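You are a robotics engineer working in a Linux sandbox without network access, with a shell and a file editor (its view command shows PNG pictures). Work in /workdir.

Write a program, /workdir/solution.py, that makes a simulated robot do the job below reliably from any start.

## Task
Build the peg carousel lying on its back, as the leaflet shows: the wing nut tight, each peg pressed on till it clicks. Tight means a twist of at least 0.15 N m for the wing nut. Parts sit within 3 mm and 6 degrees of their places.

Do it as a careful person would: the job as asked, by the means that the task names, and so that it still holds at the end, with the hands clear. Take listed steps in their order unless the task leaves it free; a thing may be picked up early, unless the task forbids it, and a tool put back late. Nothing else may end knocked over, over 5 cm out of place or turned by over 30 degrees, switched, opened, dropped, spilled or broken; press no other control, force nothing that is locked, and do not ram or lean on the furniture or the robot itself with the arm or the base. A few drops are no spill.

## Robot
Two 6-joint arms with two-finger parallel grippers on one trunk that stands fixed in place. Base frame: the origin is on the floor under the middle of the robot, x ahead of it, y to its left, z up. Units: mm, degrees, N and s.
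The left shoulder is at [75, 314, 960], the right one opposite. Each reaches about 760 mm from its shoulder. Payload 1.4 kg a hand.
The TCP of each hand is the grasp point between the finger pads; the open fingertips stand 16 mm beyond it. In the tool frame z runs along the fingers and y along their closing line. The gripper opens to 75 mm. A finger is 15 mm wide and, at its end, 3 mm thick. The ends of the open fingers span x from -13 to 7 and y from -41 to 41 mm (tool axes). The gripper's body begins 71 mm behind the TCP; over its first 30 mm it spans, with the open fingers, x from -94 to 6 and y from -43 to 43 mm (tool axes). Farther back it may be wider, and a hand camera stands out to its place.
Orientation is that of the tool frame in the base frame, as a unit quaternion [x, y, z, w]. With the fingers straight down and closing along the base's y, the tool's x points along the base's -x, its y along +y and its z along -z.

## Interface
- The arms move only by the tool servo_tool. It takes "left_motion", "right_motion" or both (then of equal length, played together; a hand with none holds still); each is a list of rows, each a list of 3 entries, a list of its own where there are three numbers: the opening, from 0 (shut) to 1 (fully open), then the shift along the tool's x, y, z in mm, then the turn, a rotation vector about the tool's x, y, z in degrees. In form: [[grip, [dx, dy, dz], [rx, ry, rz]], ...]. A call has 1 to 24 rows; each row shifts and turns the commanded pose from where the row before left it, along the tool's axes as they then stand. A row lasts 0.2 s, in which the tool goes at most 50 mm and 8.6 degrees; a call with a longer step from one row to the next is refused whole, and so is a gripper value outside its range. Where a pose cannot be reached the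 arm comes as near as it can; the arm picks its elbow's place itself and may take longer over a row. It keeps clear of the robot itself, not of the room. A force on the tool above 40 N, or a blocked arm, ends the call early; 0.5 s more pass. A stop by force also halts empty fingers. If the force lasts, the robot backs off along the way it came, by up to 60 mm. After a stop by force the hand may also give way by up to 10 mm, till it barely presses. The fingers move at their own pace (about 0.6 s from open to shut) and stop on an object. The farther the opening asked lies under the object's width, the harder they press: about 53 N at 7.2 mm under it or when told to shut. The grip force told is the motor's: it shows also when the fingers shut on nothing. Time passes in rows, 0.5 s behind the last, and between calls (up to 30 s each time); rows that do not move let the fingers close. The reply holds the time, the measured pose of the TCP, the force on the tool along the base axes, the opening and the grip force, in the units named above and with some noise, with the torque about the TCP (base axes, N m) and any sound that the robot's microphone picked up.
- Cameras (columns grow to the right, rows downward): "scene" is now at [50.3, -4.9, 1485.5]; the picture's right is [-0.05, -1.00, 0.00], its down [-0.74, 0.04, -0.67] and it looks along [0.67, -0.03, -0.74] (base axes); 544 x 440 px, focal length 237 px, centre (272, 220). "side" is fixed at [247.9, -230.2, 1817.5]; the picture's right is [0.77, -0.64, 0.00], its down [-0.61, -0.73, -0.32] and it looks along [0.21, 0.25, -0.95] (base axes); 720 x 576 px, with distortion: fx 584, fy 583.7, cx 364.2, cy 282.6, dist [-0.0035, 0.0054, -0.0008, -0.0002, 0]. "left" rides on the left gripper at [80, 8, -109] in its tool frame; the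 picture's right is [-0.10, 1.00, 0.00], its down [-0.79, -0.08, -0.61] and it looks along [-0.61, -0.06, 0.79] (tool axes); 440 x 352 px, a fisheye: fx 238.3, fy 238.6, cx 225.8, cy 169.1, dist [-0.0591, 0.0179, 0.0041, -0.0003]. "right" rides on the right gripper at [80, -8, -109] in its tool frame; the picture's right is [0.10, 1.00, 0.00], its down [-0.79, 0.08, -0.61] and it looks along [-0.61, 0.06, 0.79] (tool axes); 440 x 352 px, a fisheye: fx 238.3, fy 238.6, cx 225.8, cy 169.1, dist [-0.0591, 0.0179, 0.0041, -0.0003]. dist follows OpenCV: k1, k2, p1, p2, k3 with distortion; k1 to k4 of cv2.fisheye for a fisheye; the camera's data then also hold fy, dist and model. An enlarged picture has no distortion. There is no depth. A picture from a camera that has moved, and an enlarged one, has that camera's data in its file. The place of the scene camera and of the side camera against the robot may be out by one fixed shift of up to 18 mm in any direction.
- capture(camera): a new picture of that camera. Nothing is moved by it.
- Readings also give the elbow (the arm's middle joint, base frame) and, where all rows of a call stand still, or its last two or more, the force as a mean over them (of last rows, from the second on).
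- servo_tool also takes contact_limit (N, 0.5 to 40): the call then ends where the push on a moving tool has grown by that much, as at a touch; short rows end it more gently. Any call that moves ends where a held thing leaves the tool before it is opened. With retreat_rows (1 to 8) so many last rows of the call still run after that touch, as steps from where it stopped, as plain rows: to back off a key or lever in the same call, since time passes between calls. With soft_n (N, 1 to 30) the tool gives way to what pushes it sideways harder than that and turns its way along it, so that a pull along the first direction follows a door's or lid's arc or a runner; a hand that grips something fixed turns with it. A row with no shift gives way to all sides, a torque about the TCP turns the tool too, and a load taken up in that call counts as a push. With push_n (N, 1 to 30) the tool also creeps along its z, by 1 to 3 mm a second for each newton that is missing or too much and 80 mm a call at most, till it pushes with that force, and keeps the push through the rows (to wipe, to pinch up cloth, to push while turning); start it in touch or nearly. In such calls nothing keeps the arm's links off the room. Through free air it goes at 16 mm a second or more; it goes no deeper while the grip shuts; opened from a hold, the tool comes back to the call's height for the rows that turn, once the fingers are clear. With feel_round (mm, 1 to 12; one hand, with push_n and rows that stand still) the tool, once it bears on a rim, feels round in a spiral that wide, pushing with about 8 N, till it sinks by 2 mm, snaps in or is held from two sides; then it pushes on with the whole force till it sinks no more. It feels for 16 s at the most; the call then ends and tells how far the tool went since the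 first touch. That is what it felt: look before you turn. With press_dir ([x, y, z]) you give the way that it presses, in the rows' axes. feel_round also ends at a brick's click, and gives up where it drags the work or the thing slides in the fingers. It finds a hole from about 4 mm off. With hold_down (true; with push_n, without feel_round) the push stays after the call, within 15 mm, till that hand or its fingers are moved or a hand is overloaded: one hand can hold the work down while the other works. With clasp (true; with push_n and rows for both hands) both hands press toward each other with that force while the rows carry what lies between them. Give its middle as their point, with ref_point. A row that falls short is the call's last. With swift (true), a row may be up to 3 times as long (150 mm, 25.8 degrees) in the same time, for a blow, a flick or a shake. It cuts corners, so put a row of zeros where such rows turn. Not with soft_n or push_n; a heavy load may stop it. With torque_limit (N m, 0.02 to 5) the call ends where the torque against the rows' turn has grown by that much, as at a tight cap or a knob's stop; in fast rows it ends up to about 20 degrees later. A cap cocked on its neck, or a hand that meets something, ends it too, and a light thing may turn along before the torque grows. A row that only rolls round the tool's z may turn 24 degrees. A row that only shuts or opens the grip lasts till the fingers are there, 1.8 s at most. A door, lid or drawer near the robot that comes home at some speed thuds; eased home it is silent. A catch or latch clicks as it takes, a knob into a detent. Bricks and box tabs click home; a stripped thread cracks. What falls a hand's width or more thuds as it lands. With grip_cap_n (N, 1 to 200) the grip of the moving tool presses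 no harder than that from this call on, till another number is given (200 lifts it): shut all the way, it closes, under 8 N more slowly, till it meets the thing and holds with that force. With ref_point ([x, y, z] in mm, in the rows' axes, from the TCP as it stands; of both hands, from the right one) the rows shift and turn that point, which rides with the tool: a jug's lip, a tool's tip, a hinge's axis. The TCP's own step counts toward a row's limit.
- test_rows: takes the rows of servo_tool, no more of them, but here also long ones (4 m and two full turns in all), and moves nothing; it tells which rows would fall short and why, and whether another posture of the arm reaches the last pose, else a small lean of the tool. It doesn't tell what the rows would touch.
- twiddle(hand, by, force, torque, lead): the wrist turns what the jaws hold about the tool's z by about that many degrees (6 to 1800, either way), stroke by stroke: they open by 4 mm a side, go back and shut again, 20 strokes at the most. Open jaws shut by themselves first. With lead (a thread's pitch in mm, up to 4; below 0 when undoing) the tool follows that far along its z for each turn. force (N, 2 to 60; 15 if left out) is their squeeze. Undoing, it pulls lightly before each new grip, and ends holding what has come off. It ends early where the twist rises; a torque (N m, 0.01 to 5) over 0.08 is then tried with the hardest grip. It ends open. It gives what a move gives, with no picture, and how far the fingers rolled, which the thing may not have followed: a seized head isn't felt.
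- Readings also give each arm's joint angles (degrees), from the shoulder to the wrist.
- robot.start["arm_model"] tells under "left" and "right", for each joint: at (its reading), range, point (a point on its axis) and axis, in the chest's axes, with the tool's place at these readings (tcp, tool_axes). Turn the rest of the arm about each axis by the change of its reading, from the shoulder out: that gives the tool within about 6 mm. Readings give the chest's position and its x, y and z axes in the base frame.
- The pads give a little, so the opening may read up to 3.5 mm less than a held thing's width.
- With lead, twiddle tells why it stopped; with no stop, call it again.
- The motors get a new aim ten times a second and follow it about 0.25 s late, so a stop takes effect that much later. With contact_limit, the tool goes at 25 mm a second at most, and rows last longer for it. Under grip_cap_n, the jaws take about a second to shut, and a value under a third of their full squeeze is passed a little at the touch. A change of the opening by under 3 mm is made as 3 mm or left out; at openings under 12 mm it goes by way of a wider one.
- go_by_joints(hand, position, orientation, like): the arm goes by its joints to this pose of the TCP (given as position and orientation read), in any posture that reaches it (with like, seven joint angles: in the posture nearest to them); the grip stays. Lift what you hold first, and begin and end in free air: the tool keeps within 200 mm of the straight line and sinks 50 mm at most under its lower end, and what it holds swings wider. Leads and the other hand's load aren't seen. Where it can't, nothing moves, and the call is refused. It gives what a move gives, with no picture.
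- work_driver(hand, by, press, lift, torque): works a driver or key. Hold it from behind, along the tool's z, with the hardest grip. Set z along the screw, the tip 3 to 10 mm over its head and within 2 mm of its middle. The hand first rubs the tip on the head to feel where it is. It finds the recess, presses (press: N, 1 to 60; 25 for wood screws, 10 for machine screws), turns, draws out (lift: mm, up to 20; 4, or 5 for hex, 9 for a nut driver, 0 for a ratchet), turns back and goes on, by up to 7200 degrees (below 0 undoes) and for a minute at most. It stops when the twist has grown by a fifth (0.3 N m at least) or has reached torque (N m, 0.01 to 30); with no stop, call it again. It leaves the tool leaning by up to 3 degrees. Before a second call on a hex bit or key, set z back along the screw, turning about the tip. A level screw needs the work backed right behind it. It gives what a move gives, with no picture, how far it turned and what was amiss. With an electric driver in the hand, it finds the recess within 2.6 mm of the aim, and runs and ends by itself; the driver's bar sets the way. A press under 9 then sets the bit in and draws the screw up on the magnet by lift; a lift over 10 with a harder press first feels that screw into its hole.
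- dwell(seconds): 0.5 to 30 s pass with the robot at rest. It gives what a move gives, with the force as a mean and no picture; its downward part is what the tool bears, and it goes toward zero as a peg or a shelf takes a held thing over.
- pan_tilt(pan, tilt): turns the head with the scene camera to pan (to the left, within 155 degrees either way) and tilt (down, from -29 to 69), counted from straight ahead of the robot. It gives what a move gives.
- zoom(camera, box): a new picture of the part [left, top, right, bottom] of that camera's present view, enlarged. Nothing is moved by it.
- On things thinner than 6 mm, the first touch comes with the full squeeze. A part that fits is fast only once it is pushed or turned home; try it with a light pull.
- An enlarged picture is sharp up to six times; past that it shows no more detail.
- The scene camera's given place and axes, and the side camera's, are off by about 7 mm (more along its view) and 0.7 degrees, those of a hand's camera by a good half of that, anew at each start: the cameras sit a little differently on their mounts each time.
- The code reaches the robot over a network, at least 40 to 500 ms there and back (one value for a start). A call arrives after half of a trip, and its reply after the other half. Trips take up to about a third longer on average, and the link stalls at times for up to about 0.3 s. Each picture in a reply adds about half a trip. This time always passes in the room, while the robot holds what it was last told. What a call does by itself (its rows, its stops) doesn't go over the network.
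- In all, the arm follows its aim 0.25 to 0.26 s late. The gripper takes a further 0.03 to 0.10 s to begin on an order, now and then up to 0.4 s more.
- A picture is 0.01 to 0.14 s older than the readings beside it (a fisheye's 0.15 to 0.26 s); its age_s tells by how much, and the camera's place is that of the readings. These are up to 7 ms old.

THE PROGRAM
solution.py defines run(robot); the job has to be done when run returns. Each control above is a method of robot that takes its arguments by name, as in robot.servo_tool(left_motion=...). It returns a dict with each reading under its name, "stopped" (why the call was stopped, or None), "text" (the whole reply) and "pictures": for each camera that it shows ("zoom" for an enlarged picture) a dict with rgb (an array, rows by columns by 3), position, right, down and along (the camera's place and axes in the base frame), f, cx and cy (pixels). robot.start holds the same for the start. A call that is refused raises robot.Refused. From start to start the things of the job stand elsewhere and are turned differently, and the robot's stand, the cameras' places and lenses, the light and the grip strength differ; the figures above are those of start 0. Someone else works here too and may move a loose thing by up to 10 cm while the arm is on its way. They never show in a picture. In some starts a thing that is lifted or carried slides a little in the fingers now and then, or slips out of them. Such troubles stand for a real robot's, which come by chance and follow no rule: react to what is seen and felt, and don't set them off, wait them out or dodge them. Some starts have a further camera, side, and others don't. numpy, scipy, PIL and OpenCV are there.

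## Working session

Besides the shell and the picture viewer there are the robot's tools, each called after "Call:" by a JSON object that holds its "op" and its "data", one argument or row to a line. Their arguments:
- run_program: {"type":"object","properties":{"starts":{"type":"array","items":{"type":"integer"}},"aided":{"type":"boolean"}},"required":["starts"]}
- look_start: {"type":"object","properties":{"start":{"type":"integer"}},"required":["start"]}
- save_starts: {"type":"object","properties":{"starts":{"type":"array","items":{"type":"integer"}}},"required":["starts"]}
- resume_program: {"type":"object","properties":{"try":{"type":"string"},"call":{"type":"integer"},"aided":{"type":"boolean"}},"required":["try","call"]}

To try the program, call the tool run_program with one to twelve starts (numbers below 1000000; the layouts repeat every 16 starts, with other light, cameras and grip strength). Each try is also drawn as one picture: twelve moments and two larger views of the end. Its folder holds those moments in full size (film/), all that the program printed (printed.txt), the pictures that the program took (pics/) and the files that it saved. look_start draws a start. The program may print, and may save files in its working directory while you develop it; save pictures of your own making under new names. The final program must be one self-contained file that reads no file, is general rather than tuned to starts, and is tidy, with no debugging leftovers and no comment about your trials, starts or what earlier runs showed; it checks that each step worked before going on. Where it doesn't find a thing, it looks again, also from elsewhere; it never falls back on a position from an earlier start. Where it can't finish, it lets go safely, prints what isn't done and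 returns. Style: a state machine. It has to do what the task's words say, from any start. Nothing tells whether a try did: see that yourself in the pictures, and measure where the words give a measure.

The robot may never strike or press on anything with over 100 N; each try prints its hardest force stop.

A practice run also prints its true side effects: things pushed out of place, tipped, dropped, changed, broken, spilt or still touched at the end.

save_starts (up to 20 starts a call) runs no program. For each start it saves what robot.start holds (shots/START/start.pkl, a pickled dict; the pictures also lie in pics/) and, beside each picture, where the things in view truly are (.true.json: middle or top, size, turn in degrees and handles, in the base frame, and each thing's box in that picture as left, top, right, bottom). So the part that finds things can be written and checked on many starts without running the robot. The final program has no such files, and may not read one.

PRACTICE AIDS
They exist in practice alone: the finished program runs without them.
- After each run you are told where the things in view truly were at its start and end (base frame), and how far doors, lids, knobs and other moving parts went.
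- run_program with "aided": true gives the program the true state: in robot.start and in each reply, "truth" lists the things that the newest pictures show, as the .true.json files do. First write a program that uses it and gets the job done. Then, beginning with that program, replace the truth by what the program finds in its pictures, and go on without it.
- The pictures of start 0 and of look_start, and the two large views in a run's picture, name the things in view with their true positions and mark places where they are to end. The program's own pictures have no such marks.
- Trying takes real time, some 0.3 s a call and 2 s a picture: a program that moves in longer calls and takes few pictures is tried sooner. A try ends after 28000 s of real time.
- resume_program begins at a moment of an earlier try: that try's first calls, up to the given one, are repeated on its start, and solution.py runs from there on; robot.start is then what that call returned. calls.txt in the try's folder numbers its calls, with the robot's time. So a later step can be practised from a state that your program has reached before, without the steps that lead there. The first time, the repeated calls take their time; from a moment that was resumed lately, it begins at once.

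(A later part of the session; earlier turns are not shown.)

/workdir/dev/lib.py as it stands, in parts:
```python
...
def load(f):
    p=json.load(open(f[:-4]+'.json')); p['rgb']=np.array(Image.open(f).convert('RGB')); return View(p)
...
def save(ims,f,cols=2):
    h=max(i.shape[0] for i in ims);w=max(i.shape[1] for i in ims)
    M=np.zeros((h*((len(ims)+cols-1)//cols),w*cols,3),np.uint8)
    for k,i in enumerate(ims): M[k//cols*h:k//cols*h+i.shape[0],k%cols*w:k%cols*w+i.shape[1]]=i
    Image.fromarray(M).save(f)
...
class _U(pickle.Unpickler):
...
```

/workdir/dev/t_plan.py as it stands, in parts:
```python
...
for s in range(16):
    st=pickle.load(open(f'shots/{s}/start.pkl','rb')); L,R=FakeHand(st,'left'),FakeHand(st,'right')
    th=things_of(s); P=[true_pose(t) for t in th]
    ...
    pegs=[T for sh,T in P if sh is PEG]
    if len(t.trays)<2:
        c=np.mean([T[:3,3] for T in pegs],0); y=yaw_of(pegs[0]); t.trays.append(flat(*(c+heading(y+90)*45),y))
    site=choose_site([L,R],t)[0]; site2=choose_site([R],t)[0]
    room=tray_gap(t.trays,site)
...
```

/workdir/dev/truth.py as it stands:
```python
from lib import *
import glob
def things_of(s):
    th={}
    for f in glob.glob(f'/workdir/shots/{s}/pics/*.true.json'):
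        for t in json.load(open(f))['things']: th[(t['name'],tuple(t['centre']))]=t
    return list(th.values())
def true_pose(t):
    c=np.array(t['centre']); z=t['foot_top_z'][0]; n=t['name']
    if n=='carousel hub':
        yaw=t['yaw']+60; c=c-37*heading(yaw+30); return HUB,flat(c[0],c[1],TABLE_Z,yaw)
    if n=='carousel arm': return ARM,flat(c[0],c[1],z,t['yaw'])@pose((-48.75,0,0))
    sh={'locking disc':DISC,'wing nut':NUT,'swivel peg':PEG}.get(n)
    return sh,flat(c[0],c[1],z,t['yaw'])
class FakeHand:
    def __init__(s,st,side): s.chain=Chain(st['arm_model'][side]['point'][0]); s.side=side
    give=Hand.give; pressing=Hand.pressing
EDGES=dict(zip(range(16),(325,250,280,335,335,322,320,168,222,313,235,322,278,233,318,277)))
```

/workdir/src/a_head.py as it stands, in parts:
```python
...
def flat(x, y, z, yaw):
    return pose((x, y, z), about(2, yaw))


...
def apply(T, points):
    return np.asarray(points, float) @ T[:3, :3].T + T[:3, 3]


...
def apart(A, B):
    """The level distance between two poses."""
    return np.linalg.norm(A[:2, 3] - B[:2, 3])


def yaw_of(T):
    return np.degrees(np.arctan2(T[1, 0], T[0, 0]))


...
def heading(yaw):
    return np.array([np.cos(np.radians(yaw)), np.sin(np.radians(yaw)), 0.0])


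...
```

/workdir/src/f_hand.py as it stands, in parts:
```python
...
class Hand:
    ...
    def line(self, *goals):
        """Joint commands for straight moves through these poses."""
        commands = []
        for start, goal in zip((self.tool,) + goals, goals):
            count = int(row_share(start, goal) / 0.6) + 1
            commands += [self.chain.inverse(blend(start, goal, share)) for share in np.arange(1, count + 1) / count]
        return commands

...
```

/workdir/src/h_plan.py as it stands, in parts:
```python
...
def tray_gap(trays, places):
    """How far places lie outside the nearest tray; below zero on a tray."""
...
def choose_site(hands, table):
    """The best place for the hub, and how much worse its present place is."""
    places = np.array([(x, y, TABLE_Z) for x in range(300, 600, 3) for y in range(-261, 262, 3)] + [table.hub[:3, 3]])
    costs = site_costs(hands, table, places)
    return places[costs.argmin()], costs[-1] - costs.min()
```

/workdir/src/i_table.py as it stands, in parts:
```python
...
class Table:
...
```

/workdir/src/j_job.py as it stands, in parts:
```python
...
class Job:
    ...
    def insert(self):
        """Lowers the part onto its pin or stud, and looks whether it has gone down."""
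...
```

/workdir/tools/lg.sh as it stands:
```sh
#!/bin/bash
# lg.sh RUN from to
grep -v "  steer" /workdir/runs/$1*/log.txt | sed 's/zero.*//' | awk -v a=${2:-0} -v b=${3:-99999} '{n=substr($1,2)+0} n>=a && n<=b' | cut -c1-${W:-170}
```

Call:
{"op": "run_program", "data": {
  "starts": [64,71,76,77,74,72,81,82,85,78,86,95],
  "aided": true
}}

```text
start 64: the program ran to its end; ended at 1770 s after 958 calls; force stops 0; side effects: none; picture: runs/039_start64/film.png
truly, at the start (base frame, mm): carousel hub middle [474.0, 116.0, 761.0], turned 79.0 degrees; carousel arm middle [414.0, 337.0, 758.0], turned -95.0 degrees; carousel arm middle [457.0, 334.0, 758.0], turned -95.0 degrees; carousel arm middle [500.0, 330.0, 758.0], turned -95.0 degrees; carousel arm middle [543.0, 326.0, 758.0], turned -95.0 degrees; carousel arm middle [586.0, 323.0, 758.0], turned -95.0 degrees; carousel arm middle [629.0, 319.0, 758.0], turned -95.0 degrees; locking disc middle [623.0, -159.0, 749.0], turned -91.0 degrees; swivel peg middle [463.0, -133.0, 781.0], turned -91.0 degrees; swivel peg middle [462.0, -208.0, 781.0], turned -91.0 degrees; swivel peg middle [462.0, -283.0, 781.0], turned -91.0 degrees; swivel peg middle [533.0, -133.0, 781.0], turned -91.0 degrees; swivel peg middle [532.0, -208.0, 781.0], turned -91.0 degrees; swivel peg middle [532.0, -283.0, 781.0], turned -91.0 degrees; wing nut middle [622.0, -264.0, 755.0], turned -91.0 degrees; peg tray middle [547.0, -209.0, 746.0], turned -91.0 degrees
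truly, at the end (base frame, mm): carousel hub middle [417.0, 26.0, 761.0], turned 154.0 degrees; carousel arm middle [427.0, 128.0, 754.0], turned 97.0 degrees; carousel arm middle [437.0, -10.0, 754.0], turned -86.0 degrees; carousel arm middle [370.0, 88.0, 754.0], turned 156.0 degrees; carousel arm middle [376.0, 20.0, 754.0], turned -145.0 degrees; carousel arm middle [490.0, 98.0, 754.0], turned 36.0 degrees; carousel arm middle [496.0, 30.0, 754.0], turned -23.0 degrees; locking disc middle [433.0, 59.0, 763.0], turned 115.0 degrees; swivel peg middle [527.0, 126.0, 795.0], turned 37.0 degrees; swivel peg middle [539.0, 11.0, 795.0], turned -23.0 degrees; swivel peg middle [422.0, 174.0, 795.0], turned -83.0 degrees; swivel peg middle [337.0, -7.0, 795.0], turned -145.0 degrees; swivel peg middle [441.0, -57.0, 795.0], turned 94.0 degrees; swivel peg middle [327.0, 107.0, 795.0], turned -24.0 degrees; wing nut middle [433.0, 59.0, 779.0], turned -8.0 degrees; arm tray middle [522.0, 329.0, 746.0], turned -95.0 degrees
fetch: a part is not where it was seen before
align: an arm is not where it was seen before
align: an arm is not where it was seen before
The carousel is built.
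real 1285 s, cpu 85 s

start 71: the program ran to its end; ended at 1472 s after 957 calls; force stops 0; side effects: none; picture: runs/039_start71/film.png
truly, at the start (base frame, mm): carousel hub middle [427.0, -163.0, 761.0], turned 138.0 degrees; carousel arm middle [271.0, 167.0, 758.0], turned -97.0 degrees; carousel arm middle [314.0, 162.0, 758.0], turned -97.0 degrees; carousel arm middle [357.0, 157.0, 758.0], turned -97.0 degrees; carousel arm middle [400.0, 152.0, 758.0], turned -97.0 degrees; carousel arm middle [442.0, 146.0, 758.0], turned -97.0 degrees; carousel arm middle [485.0, 141.0, 758.0], turned -97.0 degrees; locking disc middle [450.0, -370.0, 749.0], turned -90.0 degrees; swivel peg middle [290.0, -345.0, 781.0], turned -90.0 degrees; swivel peg middle [290.0, -420.0, 781.0], turned -90.0 degrees; swivel peg middle [290.0, -495.0, 781.0], turned -90.0 degrees; swivel peg middle [360.0, -345.0, 781.0], turned -90.0 degrees; swivel peg middle [360.0, -420.0, 781.0], turned -90.0 degrees; swivel peg middle [360.0, -495.0, 781.0], turned -90.0 degrees; wing nut middle [450.0, -475.0, 755.0], turned -90.0 degrees; peg tray middle [375.0, -420.0, 746.0], turned -90.0 degrees
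truly, at the end (base frame, mm): carousel hub middle [304.0, -148.0, 761.0], turned 138.0 degrees; carousel arm middle [393.0, -97.0, 754.0], turned 21.0 degrees; carousel arm middle [275.0, -75.0, 754.0], turned 141.0 degrees; carousel arm middle [316.0, -188.0, 754.0], turned -99.0 degrees; carousel arm middle [263.0, -144.0, 754.0], turned -159.0 degrees; carousel arm middle [340.0, -52.0, 754.0], turned 81.0 degrees; carousel arm middle [380.0, -165.0, 754.0], turned -40.0 degrees; locking disc middle [329.0, -121.0, 763.0], turned -160.0 degrees; swivel peg middle [325.0, -374.0, 781.0], turned -90.0 degrees; swivel peg middle [290.0, -420.0, 781.0], turned -90.0 degrees; swivel peg middle [290.0, -495.0, 781.0], turned -90.0 degrees; swivel peg middle [308.0, -234.0, 795.0], turned -100.0 degrees; swivel peg middle [360.0, -420.0, 781.0], turned -90.0 degrees; swivel peg middle [360.0, -495.0, 781.0], turned -90.0 degrees; wing nut middle [328.0, -120.0, 779.0], turned -22.0 degrees; peg tray middle [375.0, -420.0, 746.0], turned -90.0 degrees
look_down: the arm is not to be seen in the fingers
look_down: the arm is not to be seen in the fingers
look_down: an arm is not where it was seen before
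look_down: an arm is not where it was seen before
look_down: an arm is not where it was seen before
lift_off: the peg will not go down
Not done: peg, peg, peg, peg, peg
real 1124 s, cpu 85 s

start 76: the program ran to its end; ended at 790 s after 602 calls; force stops 0; side effects: none; picture: runs/039_start76/film.png
truly, at the start (base frame, mm): carousel hub middle [529.0, -46.0, 761.0], turned -88.0 degrees; carousel arm middle [412.0, 195.0, 758.0], turned -58.0 degrees; carousel arm middle [448.0, 217.0, 758.0], turned -58.0 degrees; carousel arm middle [485.0, 240.0, 758.0], turned -58.0 degrees; carousel arm middle [522.0, 262.0, 758.0], turned -58.0 degrees; carousel arm middle [558.0, 285.0, 758.0], turned -58.0 degrees; carousel arm middle [595.0, 307.0, 758.0], turned -58.0 degrees; locking disc middle [573.0, -270.0, 749.0], turned -96.0 degrees; swivel peg middle [417.0, -228.0, 781.0], turned -96.0 degrees; swivel peg middle [409.0, -303.0, 781.0], turned -96.0 degrees; swivel peg middle [401.0, -377.0, 781.0], turned -96.0 degrees; swivel peg middle [486.0, -235.0, 781.0], turned -96.0 degrees; swivel peg middle [478.0, -310.0, 781.0], turned -96.0 degrees; swivel peg middle [471.0, -385.0, 781.0], turned -96.0 degrees; wing nut middle [562.0, -374.0, 755.0], turned -96.0 degrees; peg tray middle [493.0, -312.0, 746.0], turned -96.0 degrees
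truly, at the end (base frame, mm): carousel hub middle [421.0, -48.0, 761.0], turned -88.0 degrees; carousel arm middle [444.0, -13.0, 754.0], turned 31.0 degrees; carousel arm middle [446.0, -83.0, 754.0], turned -29.0 degrees; carousel arm middle [480.0, 234.0, 758.0], turned -64.0 degrees; carousel arm middle [522.0, 262.0, 758.0], turned -58.0 degrees; carousel arm middle [558.0, 285.0, 758.0], turned -58.0 degrees; carousel arm middle [595.0, 307.0, 758.0], turned -58.0 degrees; locking disc middle [574.0, -271.0, 749.0], turned -96.0 degrees; swivel peg middle [417.0, -230.0, 781.0], turned -96.0 degrees; swivel peg middle [409.0, -304.0, 781.0], turned -96.0 degrees; swivel peg middle [402.0, -379.0, 781.0], turned -96.0 degrees; swivel peg middle [487.0, -237.0, 781.0], turned -96.0 degrees; swivel peg middle [479.0, -311.0, 781.0], turned -96.0 degrees; swivel peg middle [471.0, -386.0, 781.0], turned -96.0 degrees; wing nut middle [563.0, -375.0, 755.0], turned -96.0 degrees; peg tray middle [494.0, -313.0, 746.0], turned -96.0 degrees
lift_off: the arm will not go down
lift_off: the arm will not go down
lift_off: the arm will not go down
lift_off: the arm will not go down
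Not done: arm, arm, arm, arm, disc, wing nut, peg, peg, peg, peg, peg, peg, tightening the wing nut
real 586 s, cpu 49 s

start 77: the program ran to its end; ended at 1303 s after 888 calls; force stops 0; side effects: none; picture: runs/039_start77/film.png
truly, at the start (base frame, mm): carousel hub middle [436.0, 59.0, 761.0], turned 0.0 degrees; carousel arm middle [316.0, 343.0, 758.0], turned -92.0 degrees; carousel arm middle [359.0, 341.0, 758.0], turned -92.0 degrees; carousel arm middle [402.0, 340.0, 758.0], turned -92.0 degrees; carousel arm middle [445.0, 338.0, 758.0], turned -92.0 degrees; carousel arm middle [488.0, 336.0, 758.0], turned -92.0 degrees; carousel arm middle [531.0, 334.0, 758.0], turned -92.0 degrees; locking disc middle [524.0, -212.0, 749.0], turned -93.0 degrees; swivel peg middle [366.0, -177.0, 781.0], turned -93.0 degrees; swivel peg middle [362.0, -252.0, 781.0], turned -93.0 degrees; swivel peg middle [357.0, -327.0, 781.0], turned -93.0 degrees; swivel peg middle [436.0, -181.0, 781.0], turned -93.0 degrees; swivel peg middle [431.0, -256.0, 781.0], turned -93.0 degrees; swivel peg middle [427.0, -331.0, 781.0], turned -93.0 degrees; wing nut middle [518.0, -316.0, 755.0], turned -93.0 degrees; peg tray middle [446.0, -257.0, 746.0], turned -93.0 degrees
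truly, at the end (base frame, mm): carousel hub middle [390.0, 55.0, 761.0], turned -73.0 degrees; carousel arm middle [333.0, 110.0, 754.0], turned 109.0 degrees; carousel arm middle [401.0, 96.0, 754.0], turned 49.0 degrees; carousel arm middle [423.0, 30.0, 754.0], turned -11.0 degrees; carousel arm middle [377.0, -21.0, 754.0], turned -70.0 degrees; carousel arm middle [309.0, -7.0, 754.0], turned -130.0 degrees; carousel arm middle [287.0, 59.0, 754.0], turned 170.0 degrees; locking disc middle [354.0, 45.0, 763.0], turned -119.0 degrees; swivel peg middle [279.0, -43.0, 795.0], turned 49.0 degrees; swivel peg middle [432.0, 131.0, 795.0], turned -132.0 degrees; swivel peg middle [469.0, 21.0, 795.0], turned 169.0 degrees; swivel peg middle [241.0, 67.0, 795.0], turned 169.0 degrees; swivel peg middle [392.0, -65.0, 795.0], turned -71.0 degrees; swivel peg middle [318.0, 155.0, 795.0], turned -71.0 degrees; wing nut middle [355.0, 45.0, 779.0], turned 127.0 degrees; arm tray middle [423.0, 339.0, 746.0], turned -92.0 degrees
The carousel is built.
real 1008 s, cpu 55 s

start 74: the program ran to its end; ended at 1762 s after 967 calls; force stops 0; side effects: none; picture: runs/039_start74/film.png
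truly, at the start (base frame, mm): carousel hub middle [497.0, 2.0, 761.0], turned -159.0 degrees; carousel arm middle [314.0, 346.0, 758.0], turned -92.0 degrees; carousel arm middle [357.0, 345.0, 758.0], turned -92.0 degrees; carousel arm middle [400.0, 343.0, 758.0], turned -92.0 degrees; carousel arm middle [443.0, 341.0, 758.0], turned -92.0 degrees; carousel arm middle [486.0, 340.0, 758.0], turned -92.0 degrees; carousel arm middle [529.0, 338.0, 758.0], turned -92.0 degrees; locking disc middle [507.0, -220.0, 749.0], turned -93.0 degrees; swivel peg middle [349.0, -186.0, 781.0], turned -93.0 degrees; swivel peg middle [345.0, -261.0, 781.0], turned -93.0 degrees; swivel peg middle [341.0, -336.0, 781.0], turned -93.0 degrees; swivel peg middle [419.0, -190.0, 781.0], turned -93.0 degrees; swivel peg middle [415.0, -265.0, 781.0], turned -93.0 degrees; swivel peg middle [410.0, -340.0, 781.0], turned -93.0 degrees; wing nut middle [501.0, -325.0, 755.0], turned -93.0 degrees; arm tray middle [422.0, 342.0, 746.0], turned -92.0 degrees
truly, at the end (base frame, mm): carousel hub middle [321.0, 21.0, 761.0], turned 114.0 degrees; carousel arm middle [381.0, -29.0, 754.0], turned -69.0 degrees; carousel arm middle [396.0, 91.0, 754.0], turned 53.0 degrees; carousel arm middle [326.0, 98.0, 754.0], turned 115.0 degrees; carousel arm middle [285.0, 41.0, 754.0], turned 176.0 degrees; carousel arm middle [312.0, -20.0, 754.0], turned -128.0 degrees; carousel arm middle [423.0, 26.0, 754.0], turned -9.0 degrees; locking disc middle [355.0, 35.0, 763.0], turned 132.0 degrees; swivel peg middle [283.0, -56.0, 795.0], turned 52.0 degrees; swivel peg middle [423.0, 128.0, 795.0], turned -126.0 degrees; swivel peg middle [307.0, 141.0, 795.0], turned -65.0 degrees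; swivel peg middle [239.0, 45.0, 795.0], turned 176.0 degrees; swivel peg middle [398.0, -72.0, 795.0], turned 111.0 degrees; swivel peg middle [470.0, 19.0, 795.0], turned 173.0 degrees; wing nut middle [354.0, 35.0, 779.0], turned 134.0 degrees; arm tray middle [422.0, 342.0, 746.0], turned -92.0 degrees
look_down: the disc is not to be seen in the fingers
look_down: the disc is not to be seen in the fingers
The carousel is built.
real 1340 s, cpu 73 s

start 72: the program ran to its end; ended at 1621 s after 857 calls; force stops 0; side effects: none; picture: runs/039_start72/film.png
truly, at the start (base frame, mm): carousel hub middle [422.0, 72.0, 761.0], turned 85.0 degrees; carousel arm middle [318.0, 397.0, 758.0], turned -98.0 degrees; carousel arm middle [361.0, 391.0, 758.0], turned -98.0 degrees; carousel arm middle [403.0, 384.0, 758.0], turned -98.0 degrees; carousel arm middle [446.0, 378.0, 758.0], turned -98.0 degrees; carousel arm middle [488.0, 372.0, 758.0], turned -98.0 degrees; carousel arm middle [531.0, 366.0, 758.0], turned -98.0 degrees; locking disc middle [493.0, -170.0, 749.0], turned -93.0 degrees; swivel peg middle [335.0, -138.0, 781.0], turned -93.0 degrees; swivel peg middle [331.0, -213.0, 781.0], turned -93.0 degrees; swivel peg middle [328.0, -288.0, 781.0], turned -93.0 degrees; swivel peg middle [404.0, -141.0, 781.0], turned -93.0 degrees; swivel peg middle [401.0, -216.0, 781.0], turned -93.0 degrees; swivel peg middle [398.0, -291.0, 781.0], turned -93.0 degrees; wing nut middle [488.0, -275.0, 755.0], turned -93.0 degrees; arm tray middle [425.0, 382.0, 746.0], turned -98.0 degrees
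truly, at the end (base frame, mm): carousel hub middle [344.0, 26.0, 761.0], turned 150.0 degrees; carousel arm middle [423.0, 25.0, 754.0], turned -27.0 degrees; carousel arm middle [422.0, 94.0, 754.0], turned 32.0 degrees; carousel arm middle [361.0, 127.0, 754.0], turned 92.0 degrees; carousel arm middle [302.0, 92.0, 754.0], turned 151.0 degrees; carousel arm middle [303.0, 22.0, 754.0], turned -148.0 degrees; carousel arm middle [364.0, -11.0, 754.0], turned -87.0 degrees; locking disc middle [362.0, 58.0, 763.0], turned 148.0 degrees; swivel peg middle [462.0, 118.0, 795.0], turned 32.0 degrees; swivel peg middle [263.0, -3.0, 795.0], turned -148.0 degrees; swivel peg middle [366.0, -58.0, 795.0], turned -87.0 degrees; swivel peg middle [360.0, 174.0, 795.0], turned -90.0 degrees; swivel peg middle [261.0, 114.0, 795.0], turned 151.0 degrees; swivel peg middle [465.0, 3.0, 795.0], turned 152.0 degrees; wing nut middle [363.0, 58.0, 779.0], turned -7.0 degrees; arm tray middle [424.0, 382.0, 746.0], turned -98.0 degrees
The carousel is built.
real 1162 s, cpu 60 s

start 81: the program ran to its end; ended at 1513 s after 875 calls; force stops 0; side effects: none; picture: runs/039_start81/film.png
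truly, at the start (base frame, mm): carousel hub middle [491.0, -51.0, 761.0], turned -141.0 degrees; carousel arm middle [372.0, 279.0, 758.0], turned -100.0 degrees; carousel arm middle [414.0, 272.0, 758.0], turned -100.0 degrees; carousel arm middle [456.0, 264.0, 758.0], turned -100.0 degrees; carousel arm middle [499.0, 257.0, 758.0], turned -100.0 degrees; carousel arm middle [541.0, 250.0, 758.0], turned -100.0 degrees; carousel arm middle [583.0, 243.0, 758.0], turned -100.0 degrees; locking disc middle [550.0, -270.0, 749.0], turned -90.0 degrees; swivel peg middle [390.0, -245.0, 781.0], turned -90.0 degrees; swivel peg middle [390.0, -320.0, 781.0], turned -90.0 degrees; swivel peg middle [390.0, -395.0, 781.0], turned -90.0 degrees; swivel peg middle [460.0, -245.0, 781.0], turned -90.0 degrees; swivel peg middle [460.0, -320.0, 781.0], turned -90.0 degrees; swivel peg middle [460.0, -395.0, 781.0], turned -90.0 degrees; wing nut middle [550.0, -375.0, 755.0], turned -90.0 degrees; arm tray middle [477.0, 261.0, 746.0], turned -100.0 degrees
truly, at the end (base frame, mm): carousel hub middle [448.0, -1.0, 761.0], turned -40.0 degrees; carousel arm middle [360.0, -55.0, 754.0], turned -157.0 degrees; carousel arm middle [414.0, -98.0, 754.0], turned -97.0 degrees; carousel arm middle [435.0, 39.0, 754.0], turned 82.0 degrees; carousel arm middle [489.0, -4.0, 754.0], turned 22.0 degrees; carousel arm middle [478.0, -72.0, 754.0], turned -37.0 degrees; carousel arm middle [370.0, 14.0, 754.0], turned 143.0 degrees; locking disc middle [423.0, -29.0, 763.0], turned -80.0 degrees; swivel peg middle [442.0, 85.0, 795.0], turned -99.0 degrees; swivel peg middle [408.0, -144.0, 795.0], turned 83.0 degrees; swivel peg middle [532.0, 13.0, 795.0], turned 22.0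 degrees; swivel peg middle [317.0, -73.0, 795.0], turned -157.0 degrees; swivel peg middle [333.0, 42.0, 795.0], turned 143.0 degrees; swivel peg middle [516.0, -100.0, 795.0], turned -37.0 degrees; wing nut middle [424.0, -29.0, 779.0], turned 157.0 degrees; peg tray middle [473.0, -320.0, 746.0], turned -90.0 degrees
locate: a part is not where it was seen before
The carousel is built.
real 1108 s, cpu 62 s

start 82: the program ran to its end; ended at 1438 s after 935 calls; force stops 0; side effects: none; picture: runs/039_start82/film.png
truly, at the start (base frame, mm): carousel hub middle [490.0, -85.0, 761.0], turned -25.0 degrees; carousel arm middle [366.0, 189.0, 758.0], turned -82.0 degrees; carousel arm middle [409.0, 195.0, 758.0], turned -82.0 degrees; carousel arm middle [451.0, 201.0, 758.0], turned -82.0 degrees; carousel arm middle [494.0, 207.0, 758.0], turned -82.0 degrees; carousel arm middle [536.0, 213.0, 758.0], turned -82.0 degrees; carousel arm middle [579.0, 219.0, 758.0], turned -82.0 degrees; locking disc middle [553.0, -370.0, 749.0], turned -91.0 degrees; swivel peg middle [394.0, -340.0, 781.0], turned -91.0 degrees; swivel peg middle [392.0, -415.0, 781.0], turned -91.0 degrees; swivel peg middle [390.0, -490.0, 781.0], turned -91.0 degrees; swivel peg middle [464.0, -342.0, 781.0], turned -91.0 degrees; swivel peg middle [462.0, -417.0, 781.0], turned -91.0 degrees; swivel peg middle [460.0, -492.0, 781.0], turned -91.0 degrees; wing nut middle [550.0, -474.0, 755.0], turned -91.0 degrees; peg tray middle [477.0, -418.0, 746.0], turned -91.0 degrees
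truly, at the end (base frame, mm): carousel hub middle [400.0, -75.0, 761.0], turned 14.0 degrees; carousel arm middle [361.0, -61.0, 754.0], turned 135.0 degrees; carousel arm middle [427.0, -44.0, 754.0], turned 76.0 degrees; carousel arm middle [476.0, -92.0, 754.0], turned 17.0 degrees; carousel arm middle [458.0, -159.0, 754.0], turned -43.0 degrees; carousel arm middle [392.0, -178.0, 754.0], turned -103.0 degrees; carousel arm middle [343.0, -129.0, 754.0], turned -164.0 degrees; locking disc middle [408.0, -111.0, 763.0], turned -1.0 degrees; swivel peg middle [328.0, -28.0, 795.0], turned -45.0 degrees; swivel peg middle [381.0, -223.0, 795.0], turned 77.0 degrees; swivel peg middle [520.0, -79.0, 795.0], turned 17.0 degrees; swivel peg middle [492.0, -191.0, 795.0], turned 137.0 degrees; swivel peg middle [438.0, 2.0, 795.0], turned 76.0 degrees; swivel peg middle [298.0, -142.0, 795.0], turned 16.0 degrees; wing nut middle [409.0, -111.0, 779.0], turned -147.0 degrees; peg tray middle [475.0, -417.0, 746.0], turned -92.0 degrees
fetch: the fingers have missed the disc
The carousel is built.
real 1047 s, cpu 66 s

start 85: the program ran to its end; ended at 1745 s after 939 calls; force stops 0; side effects: none; picture: runs/039_start85/film.png
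truly, at the start (base frame, mm): carousel hub middle [524.0, -21.0, 761.0], turned -149.0 degrees; carousel arm middle [418.0, 246.0, 758.0], turned -87.0 degrees; carousel arm middle [460.0, 248.0, 758.0], turned -87.0 degrees; carousel arm middle [503.0, 250.0, 758.0], turned -87.0 degrees; carousel arm middle [546.0, 252.0, 758.0], turned -87.0 degrees; carousel arm middle [589.0, 254.0, 758.0], turned -87.0 degrees; carousel arm middle [632.0, 256.0, 758.0], turned -87.0 degrees; locking disc middle [620.0, -278.0, 749.0], turned -97.0 degrees; swivel peg middle [465.0, -233.0, 781.0], turned -97.0 degrees; swivel peg middle [455.0, -307.0, 781.0], turned -97.0 degrees; swivel peg middle [446.0, -381.0, 781.0], turned -97.0 degrees; swivel peg middle [534.0, -242.0, 781.0], turned -97.0 degrees; swivel peg middle [525.0, -316.0, 781.0], turned -97.0 degrees; swivel peg middle [515.0, -390.0, 781.0], turned -97.0 degrees; wing nut middle [607.0, -382.0, 755.0], turned -97.0 degrees; peg tray middle [540.0, -318.0, 746.0], turned -97.0 degrees
truly, at the end (base frame, mm): carousel hub middle [426.0, -46.0, 761.0], turned 118.0 degrees; carousel arm middle [422.0, -87.0, 754.0], turned -123.0 degrees; carousel arm middle [389.0, -25.0, 754.0], turned 177.0 degrees; carousel arm middle [425.0, 32.0, 754.0], turned 120.0 degrees; carousel arm middle [494.0, 31.0, 754.0], turned 60.0 degrees; carousel arm middle [528.0, -30.0, 754.0], turned 0.0 degrees; carousel arm middle [493.0, -88.0, 754.0], turned -60.0 degrees; locking disc middle [459.0, -28.0, 763.0], turned 106.0 degrees; swivel peg middle [396.0, -126.0, 795.0], turned 57.0 degrees; swivel peg middle [575.0, -30.0, 795.0], turned 0.0 degrees; swivel peg middle [402.0, 72.0, 795.0], turned 120.0 degrees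; swivel peg middle [518.0, 71.0, 795.0], turned 60.0 degrees; swivel peg middle [343.0, -23.0, 795.0], turned 177.0 degrees; swivel peg middle [516.0, -129.0, 795.0], turned 120.0 degrees; wing nut middle [459.0, -29.0, 779.0], turned -40.0 degrees; peg tray middle [538.0, -318.0, 746.0], turned -97.0 degrees
fetch: a part is not where it was seen before
fetch: a part is not where it was seen before
fetch: a part is not where it was seen before
The carousel is built.
real 1206 s, cpu 82 s

start 78: the program ran to its end; ended at 1630 s after 1084 calls; force stops 0; side effects: none; picture: runs/039_start78/film.png
truly, at the start (base frame, mm): carousel hub middle [542.0, -75.0, 761.0], turned 14.0 degrees; carousel arm middle [422.0, 216.0, 758.0], turned -92.0 degrees; carousel arm middle [465.0, 215.0, 758.0], turned -92.0 degrees; carousel arm middle [508.0, 214.0, 758.0], turned -92.0 degrees; carousel arm middle [551.0, 212.0, 758.0], turned -92.0 degrees; carousel arm middle [594.0, 211.0, 758.0], turned -92.0 degrees; carousel arm middle [637.0, 210.0, 758.0], turned -92.0 degrees; locking disc middle [569.0, -306.0, 749.0], turned -81.0 degrees; swivel peg middle [407.0, -305.0, 781.0], turned -81.0 degrees; swivel peg middle [419.0, -379.0, 781.0], turned -81.0 degrees; swivel peg middle [430.0, -453.0, 781.0], turned -81.0 degrees; swivel peg middle [476.0, -295.0, 781.0], turned -81.0 degrees; swivel peg middle [488.0, -369.0, 781.0], turned -81.0 degrees; swivel peg middle [499.0, -443.0, 781.0], turned -81.0 degrees; wing nut middle [585.0, -409.0, 755.0], turned -81.0 degrees; peg tray middle [503.0, -366.0, 746.0], turned -81.0 degrees
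truly, at the end (base frame, mm): carousel hub middle [436.0, -99.0, 761.0], turned 138.0 degrees; carousel arm middle [394.0, -91.0, 754.0], turned -164.0 degrees; carousel arm middle [445.0, -138.0, 754.0], turned -104.0 degrees; carousel arm middle [407.0, -27.0, 754.0], turned 141.0 degrees; carousel arm middle [472.0, -3.0, 754.0], turned 81.0 degrees; carousel arm middle [525.0, -48.0, 754.0], turned 21.0 degrees; carousel arm middle [513.0, -116.0, 754.0], turned -39.0 degrees; locking disc middle [461.0, -71.0, 763.0], turned -110.0 degrees; swivel peg middle [569.0, -30.0, 795.0], turned 21.0 degrees; swivel peg middle [349.0, -104.0, 795.0], turned 16.0 degrees; swivel peg middle [549.0, -145.0, 795.0], turned -39.0 degrees; swivel peg middle [434.0, -184.0, 795.0], turned 76.0 degrees; swivel peg middle [479.0, 43.0, 795.0], turned 81.0 degrees; swivel peg middle [371.0, 3.0, 795.0], turned -39.0 degrees; wing nut middle [460.0, -71.0, 779.0], turned -24.0 degrees; peg tray middle [501.0, -366.0, 746.0], turned -81.0 degrees
align: the arm will not line up
The carousel is built.
real 1268 s, cpu 78 s

start 86: the program ran to its end; ended at 1533 s after 1008 calls; force stops 0; side effects: none; picture: runs/039_start86/film.png
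truly, at the start (base frame, mm): carousel hub middle [584.0, -132.0, 761.0], turned -67.0 degrees; carousel arm middle [415.0, 192.0, 758.0], turned -89.0 degrees; carousel arm middle [458.0, 193.0, 758.0], turned -89.0 degrees; carousel arm middle [501.0, 193.0, 758.0], turned -89.0 degrees; carousel arm middle [544.0, 194.0, 758.0], turned -89.0 degrees; carousel arm middle [587.0, 194.0, 758.0], turned -89.0 degrees; carousel arm middle [630.0, 195.0, 758.0], turned -89.0 degrees; locking disc middle [576.0, -353.0, 749.0], turned -85.0 degrees; swivel peg middle [414.0, -342.0, 781.0], turned -85.0 degrees; swivel peg middle [421.0, -417.0, 781.0], turned -85.0 degrees; swivel peg middle [427.0, -491.0, 781.0], turned -85.0 degrees; swivel peg middle [484.0, -336.0, 781.0], turned -85.0 degrees; swivel peg middle [491.0, -410.0, 781.0], turned -85.0 degrees; swivel peg middle [497.0, -485.0, 781.0], turned -85.0 degrees; wing nut middle [585.0, -457.0, 755.0], turned -85.0 degrees; arm tray middle [523.0, 194.0, 746.0], turned -89.0 degrees
truly, at the end (base frame, mm): carousel hub middle [504.0, -119.0, 761.0], turned -93.0 degrees; carousel arm middle [526.0, -154.0, 754.0], turned -31.0 degrees; carousel arm middle [528.0, -85.0, 754.0], turned 29.0 degrees; carousel arm middle [464.0, -186.0, 754.0], turned -93.0 degrees; carousel arm middle [406.0, -149.0, 754.0], turned -152.0 degrees; carousel arm middle [408.0, -80.0, 754.0], turned 149.0 degrees; carousel arm middle [469.0, -48.0, 754.0], turned 90.0 degrees; locking disc middle [467.0, -117.0, 763.0], turned 1.0 degrees; swivel peg middle [365.0, -171.0, 795.0], turned 29.0 degrees; swivel peg middle [462.0, -233.0, 795.0], turned -92.0 degrees; swivel peg middle [566.0, -178.0, 795.0], turned -31.0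 degrees; swivel peg middle [569.0, -62.0, 795.0], turned 29.0 degrees; swivel peg middle [368.0, -56.0, 795.0], turned -31.0 degrees; swivel peg middle [469.0, -1.0, 795.0], turned 89.0 degrees; wing nut middle [467.0, -117.0, 779.0], turned 104.0 degrees; peg tray middle [504.0, -409.0, 746.0], turned -85.0 degrees
insert: the arm is not to be seen in the fingers
look_down: the arm is not to be seen in the fingers
The carousel is built.
real 1120 s, cpu 73 s

start 95: the program ran to its end; ended at 1493 s after 840 calls; force stops 0; side effects: none; picture: runs/039_start95/film.png
truly, at the start (base frame, mm): carousel hub middle [474.0, -80.0, 761.0], turned -160.0 degrees; carousel arm middle [354.0, 178.0, 758.0], turned -92.0 degrees; carousel arm middle [397.0, 177.0, 758.0], turned -92.0 degrees; carousel arm middle [440.0, 175.0, 758.0], turned -92.0 degrees; carousel arm middle [483.0, 174.0, 758.0], turned -92.0 degrees; carousel arm middle [526.0, 173.0, 758.0], turned -92.0 degrees; carousel arm middle [569.0, 172.0, 758.0], turned -92.0 degrees; locking disc middle [550.0, -320.0, 749.0], turned -90.0 degrees; swivel peg middle [390.0, -295.0, 781.0], turned -90.0 degrees; swivel peg middle [390.0, -370.0, 781.0], turned -90.0 degrees; swivel peg middle [390.0, -445.0, 781.0], turned -90.0 degrees; swivel peg middle [460.0, -295.0, 781.0], turned -90.0 degrees; swivel peg middle [460.0, -370.0, 781.0], turned -90.0 degrees; swivel peg middle [460.0, -445.0, 781.0], turned -90.0 degrees; wing nut middle [550.0, -425.0, 755.0], turned -90.0 degrees; peg tray middle [475.0, -370.0, 746.0], turned -90.0 degrees
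truly, at the end (base frame, mm): carousel hub middle [420.0, -57.0, 761.0], turned -19.0 degrees; carousel arm middle [460.0, -46.0, 754.0], turned 42.0 degrees; carousel arm middle [395.0, -24.0, 754.0], turned 101.0 degrees; carousel arm middle [473.0, -115.0, 754.0], turned -20.0 degrees; carousel arm middle [423.0, -159.0, 754.0], turned -76.0 degrees; carousel arm middle [357.0, -138.0, 754.0], turned -136.0 degrees; carousel arm middle [342.0, -71.0, 754.0], turned 164.0 degrees; locking disc middle [407.0, -92.0, 763.0], turned 104.0 degrees; swivel peg middle [386.0, 22.0, 795.0], turned -79.0 degrees; swivel peg middle [323.0, -170.0, 795.0], turned 44.0 degrees; swivel peg middle [495.0, -15.0, 795.0], turned 41.0 degrees; swivel peg middle [434.0, -204.0, 795.0], turned 104.0 degrees; swivel peg middle [517.0, -130.0, 795.0], turned -19.0 degrees; swivel peg middle [297.0, -58.0, 795.0], turned -16.0 degrees; wing nut middle [408.0, -92.0, 779.0], turned -179.0 degrees; peg tray middle [474.0, -370.0, 746.0], turned -90.0 degrees
The carousel is built.
real 1092 s, cpu 61 s
```

```bash
cd /workdir && cp -r src src_bak039 && grep "entered" runs/039_start76/log.txt | sed -n 1,16p; grep -n "TROUBLE" runs/039_start76/log.txt | cut -c1-80; python - <<'E'
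import sys; sys.path.insert(0,'/workdir/dev')
from lib import *
import re
C={c[0]:c for c in pickle.load(open('/workdir/runs/039_start76/calls.pkl','rb'))}
ns=[int(m.group(1)) for l in open('/workdir/runs/039_start76/log.txt') for m in [re.match(r'\[(\d+)\] entered',l)] if m]
for n in ns[2:12]:
    _,s,j,a,F,M,w,z=C[n]; print(n,j,'off',a-j,'F',F,'M',(M*100).round())
E
```

```text
[66] entered [-1.4  3.   3.8] [-2.4  1.8  1. ]
[100] entered [-2.4 -0.8  6.7] [-0.2  0.3  1.7]
[130] entered [ 1.3  0.3 12.7] [-1.6  2.2  4. ]
[131] entered [ 1.5  0.4 12.2] [-5.3  7.4  5.4]
[132] entered [ 1.6  0.6 11.8] [-3.5  4.9  6.4]
[156] entered [ 0.5  0.  12.3] [-6.3  8.   2.9]
[157] entered [ 0.8  0.4 11.9] [ 2.9 -3.   7.4]
[158] entered [ 1.1  0.1 11.3] [-2.3  3.8  6.7]
[172] entered [ 0.9  0.6 11.9] [-1.4  1.9  3.3]
[173] entered [ 1.   0.6 11.5] [-1.8  2.3  5.2]
[174] entered [ 0.9  0.5 10.8] [0.  0.7 6.4]
[189] entered [ 0.7  0.2 11.6] [-6.3  7.9  3.4]
[190] entered [ 1.2  0.8 11.3] [ 0.6 -0.3  5.7]
[191] entered [ 1.1  0.2 10.7] [-5.6  7.1  6.2]
[235] entered [ 0.9  0.4 12.2] [-5.4  6.4  4. ]
[236] entered [ 1.5  0.  12. ] [-5.4  6.6  5.3]
232:[194] TROUBLE the arm will not go down
367:[299] TROUBLE the arm will not go down
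513:[416] TROUBLE the arm will not go down
740:[591] TROUBLE the arm will not go down
130 [-52.4  66.9  32.5  69.2   7.4  34.7] off [ 0.1  2.2 -0.1  0.1  0.1  0. ] F [-1.6  2.2  4. ] M [-12.   1.   0.]
131 [-52.4  67.   32.4  69.2   7.6  34.8] off [ 0.   2.8 -0.   0.1 -0.1 -0. ] F [-5.3  7.4  5.4] M [-28.  -1.  -7.]
132 [-52.3  67.1  32.3  69.2   7.6  34.8] off [ 0.   3.4  0.1  0.1 -0.1 -0. ] F [-3.5  4.9  6.4] M [-21.   3.   1.]
156 [-52.4  66.1  34.2  68.5   8.2  36.9] off [ 0.   2.1  0.1 -0.1 -0.  -0. ] F [-6.3  8.   2.9] M [-16.  -1.   2.]
157 [-52.4  66.1  34.2  68.4   8.2  36.9] off [-0.   2.8  0.   0.1 -0.   0.1] F [ 2.9 -3.   7.4] M [-42.   7.   3.]
158 [-52.4  66.1  34.3  68.3   8.3  36.9] off [ 0.   3.4 -0.   0.2 -0.1  0. ] F [-2.3  3.8  6.7] M [-26.   1.  -1.]
172 [-52.3  66.   34.4  68.3   8.4  36.9] off [-0.   2.   0.1 -0.1 -0.1 -0.1] F [-1.4  1.9  3.3] M [-12.   1.   1.]
173 [-52.3  66.   34.3  68.3   8.3  36.9] off [-0.   2.7  0.1 -0.1 -0.1 -0.1] F [-1.8  2.3  5.2] M [-19.   1.  -4.]
174 [-52.3  66.   34.5  68.1   8.5  36.9] off [-0.1  3.4 -0.   0.1 -0.2 -0.1] F [0.  0.7 6.4] M [-23.   0.  -4.]
189 [-52.4  66.2  33.9  68.6   8.2  36.8] off [ 0.   2.3 -0.4  0.3 -0.  -0. ] F [-6.3  7.9  3.4] M [-15.  -1.  -3.]
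```

```bash
cd /workdir && grep "TROUBLE" runs/039_start{71,74,86,64,85,82,78,81}/log.txt | cut -c6-100
```

```text
039_start71/log.txt:[127] TROUBLE the arm is not to be seen in the fingers
039_start71/log.txt:[145] TROUBLE the arm is not to be seen in the fingers
039_start71/log.txt:[734] TROUBLE an arm is not where it was seen before
039_start71/log.txt:[752] TROUBLE an arm is not where it was seen before
039_start71/log.txt:[797] TROUBLE an arm is not where it was seen before
039_start71/log.txt:[946] TROUBLE the peg will not go down
039_start74/log.txt:[280] TROUBLE the disc is not to be seen in the fingers
039_start74/log.txt:[299] TROUBLE the disc is not to be seen in the fingers
039_start86/log.txt:[302] TROUBLE the arm is not to be seen in the fingers
039_start86/log.txt:[322] TROUBLE the arm is not to be seen in the fingers
039_start64/log.txt:[611] TROUBLE a part is not where it was seen before
039_start64/log.txt:[723] TROUBLE an arm is not where it was seen before
039_start64/log.txt:[747] TROUBLE an arm is not where it was seen before
039_start85/log.txt:[597] TROUBLE a part is not where it was seen before
039_start85/log.txt:[617] TROUBLE a part is not where it was seen before
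039_start85/log.txt:[774] TROUBLE a part is not where it was seen before
039_start82/log.txt:[357] TROUBLE the fingers have missed the disc
039_start78/log.txt:[225] TROUBLE the arm will not line up
039_start81/log.txt:[17] TROUBLE a part is not where it was seen before
```

```bash
cd /workdir && W=160 tools/lg.sh 039_start76 0 230 | grep "plan \|shift\|hub off" ; python - <<'E'
import sys; sys.path.insert(0,'/workdir/dev')
from lib import *
import lib,glob
for f in sorted(glob.glob('runs/039_start76/ck_*.pkl'))[1:3]:
    job,name=lib._U(open(f,'rb')).load(); print(f[-8:],name,[(T[:2,3],round(yaw_of(T))) for T in job.table.trays],job.table.head_error)
E
cat tools/dbg.py | head -30; ls runs/039_start76/pics | head -12
```

```text
[11] plan arm [inf] [504.5 -40.6] -28.14 site [399. -42.] 258.41 edge 286.00
[16] STATE shift_hub
[16] shift right [495.4 -46.1] -30.62 to [390. -48.] -30.62 grasp [  0.   0. 150.]
[33] hub off target [-0.3 -3.8] -0.03
[33] plan arm [0.] [387.8 -51.1] -30.66 site [390. -48.] 52.74 edge 276.88
[73] plan arm [1.6] [387.5 -54.5] -26.54 site [390. -51.] 71.31 edge 277.34
[107] plan arm [1.2] [386.1 -52.8] -29.15 site [387. -51.] 24.55 edge 275.07
[204] plan arm [0.] [384.6 -53.5] -28.25 site [387. -54.] 23.88 edge 274.00
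0011.pkl locate [(array([ 516., -310.]), 84), (array([494., 250.]), 33)] [0. 0. 0.]
0016.pkl shift_hub [(array([ 506.9, -315.5]), 84), (array([484.9, 244.5]), 33)] [-9.1 -5.5  0. ]
import sys,glob; sys.path.insert(0,'/workdir/dev')
from lib import *
d=glob.glob(f'/workdir/runs/{sys.argv[1]}*')[0]; ims=[]
args=[a for a in sys.argv[2:] if not a.startswith('-')]; raw='-r' in sys.argv; sc=1.5 if '-b' in sys.argv else 0.7 if '-s' in sys.argv else 0.9
for a in args:
    lo,hi=(a.split(':')*2)[:2]
    for f in sorted(glob.glob(d+'/dbg_*.pkl')):
        n=int(f.split('dbg_')[1][:4])
        if int(lo)<=n<=int(hi):
            v,items,others,tag=unshow(f); im=draw(v,[] if raw else items,sc,others); cv2.putText(im,f'{n} {tag}',(4,14),0,0.5,(255,0,0),1); ims.append(im)
save(ims[:15],'/workdir/v/a.png',min(len(ims),3 if sc>1 else 5 if sc<0.8 else 4))
000_left.json
000_left.png
000_right.json
000_right.png
000_scene.json
000_scene.png
000_side.json
000_side.png
002_zoom.json
002_zoom.png
005_zoom.json
005_zoom.png
```

```bash
cd /workdir && python - <<'E'
import re
s=open('dev/t_plan.py').read()
a=s.index("    if len(t.trays)<2:"); b=s.index("    site=choose_site")
s=s[:a]+"    t.trays=both_trays(P)\n"+s[b:]
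open('dev/t_plan.py','w').write(s)
open('dev/truth.py','a').write('''
def both_trays(P):
    pegs=[T for sh,T in P if sh is PEG]; arms=[T for sh,T in P if sh is ARM]
    c=np.mean([T[:3,3] for T in pegs],0); y=yaw_of(pegs[0])
    return [flat(*(c+heading(y+90)*50),y),flat(*np.mean([apply(T,(48.75,0,0)) for T in arms],0),yaw_of(arms[0]))]
''')
E
cat > /tmp/t.py <<'E'
import sys; sys.path.insert(0,'/workdir/dev')
from truth import *
ims=[]
for s in range(16):
    st=pickle.load(open(f'shots/{s}/start.pkl','rb')); L,R=FakeHand(st,'left'),FakeHand(st,'right')
    P=[true_pose(t) for t in things_of(s)]
    t=Table(None); t.trays=both_trays(P); t.edge=EDGES[s]; t.hub=[T for sh,T in P if sh is HUB][0]
    given=[T for sh,T in P if sh is None]
    site=choose_site([L,R],t)[0]; site2=choose_site([R],t)[0]
    print(s,len(P),[round(min(apart(g,T) for T in t.trays)) for g in given],site[:2],round(float(tray_gap(t.trays,site))),site2[:2],round(float(tray_gap(t.trays,site2))),'start room',round(float(tray_gap(t.trays,t.hub[:3,3]))))
    im=np.full((300,400,3),255,np.uint8); px=lambda p:(int(200-p[1]*0.4),int(330-p[0]*0.4))
    for T in t.trays: cv2.polylines(im,[np.array([px(p) for p in apply(T,[(133,133,0),(133,-133,0),(-133,-133,0),(-133,133,0)])])],True,(0,0,0),1)
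    cv2.line(im,px((t.edge,-500)),px((t.edge,500)),(0,120,0),1); cv2.circle(im,px(site),int(126*.4),(255,0,0),1); cv2.circle(im,px(site2),int(126*.4),(0,0,255),1); cv2.circle(im,px(t.hub[:2,3]),int(41*.4),(0,160,160),1)
    cv2.putText(im,str(s),(4,14),0,0.5,(255,0,0),1); ims.append(im)
save(ims,'v/a.png',4)
E
python /tmp/t.py
```

```text
0 16 [0] [438.  63.] 137 [438.  63.] 137 start room 86
1 16 [0] [387. -21.] 160 [390. -24.] 163 start room 147
2 16 [0] [399. -87.] 145 [ 420. -114.] 169 start room 165
3 16 [1] [447.  15.] 146 [447.  15.] 146 start room 141
4 16 [0] [447. -48.] 145 [471. -75.] 162 start room 165
5 16 [1] [459. -30.] 143 [462. -30.] 143 start room 106
6 16 [1] [432. -87.] 146 [ 459. -111.] 168 start room 125
7 16 [0] [ 306. -117.] 145 [ 351. -132.] 154 start room 146
8 16 [0] [360.  66.] 147 [360.  66.] 147 start room 155
9 16 [1] [ 426. -105.] 123 [ 468. -102.] 124 start room 99
10 16 [1] [372.  36.] 165 [372.  36.] 165 start room 170
11 16 [1] [435. -57.] 145 [459. -69.] 154 start room 141
12 16 [1] [390. -39.] 127 [390. -39.] 127 start room 119
13 16 [1] [372.  36.] 155 [372.  36.] 155 start room 145
14 16 [0] [432. -63.] 146 [456. -78.] 159 start room 112
15 16 [0] [390. -96.] 140 [417. -96.] 139 start room 87
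```

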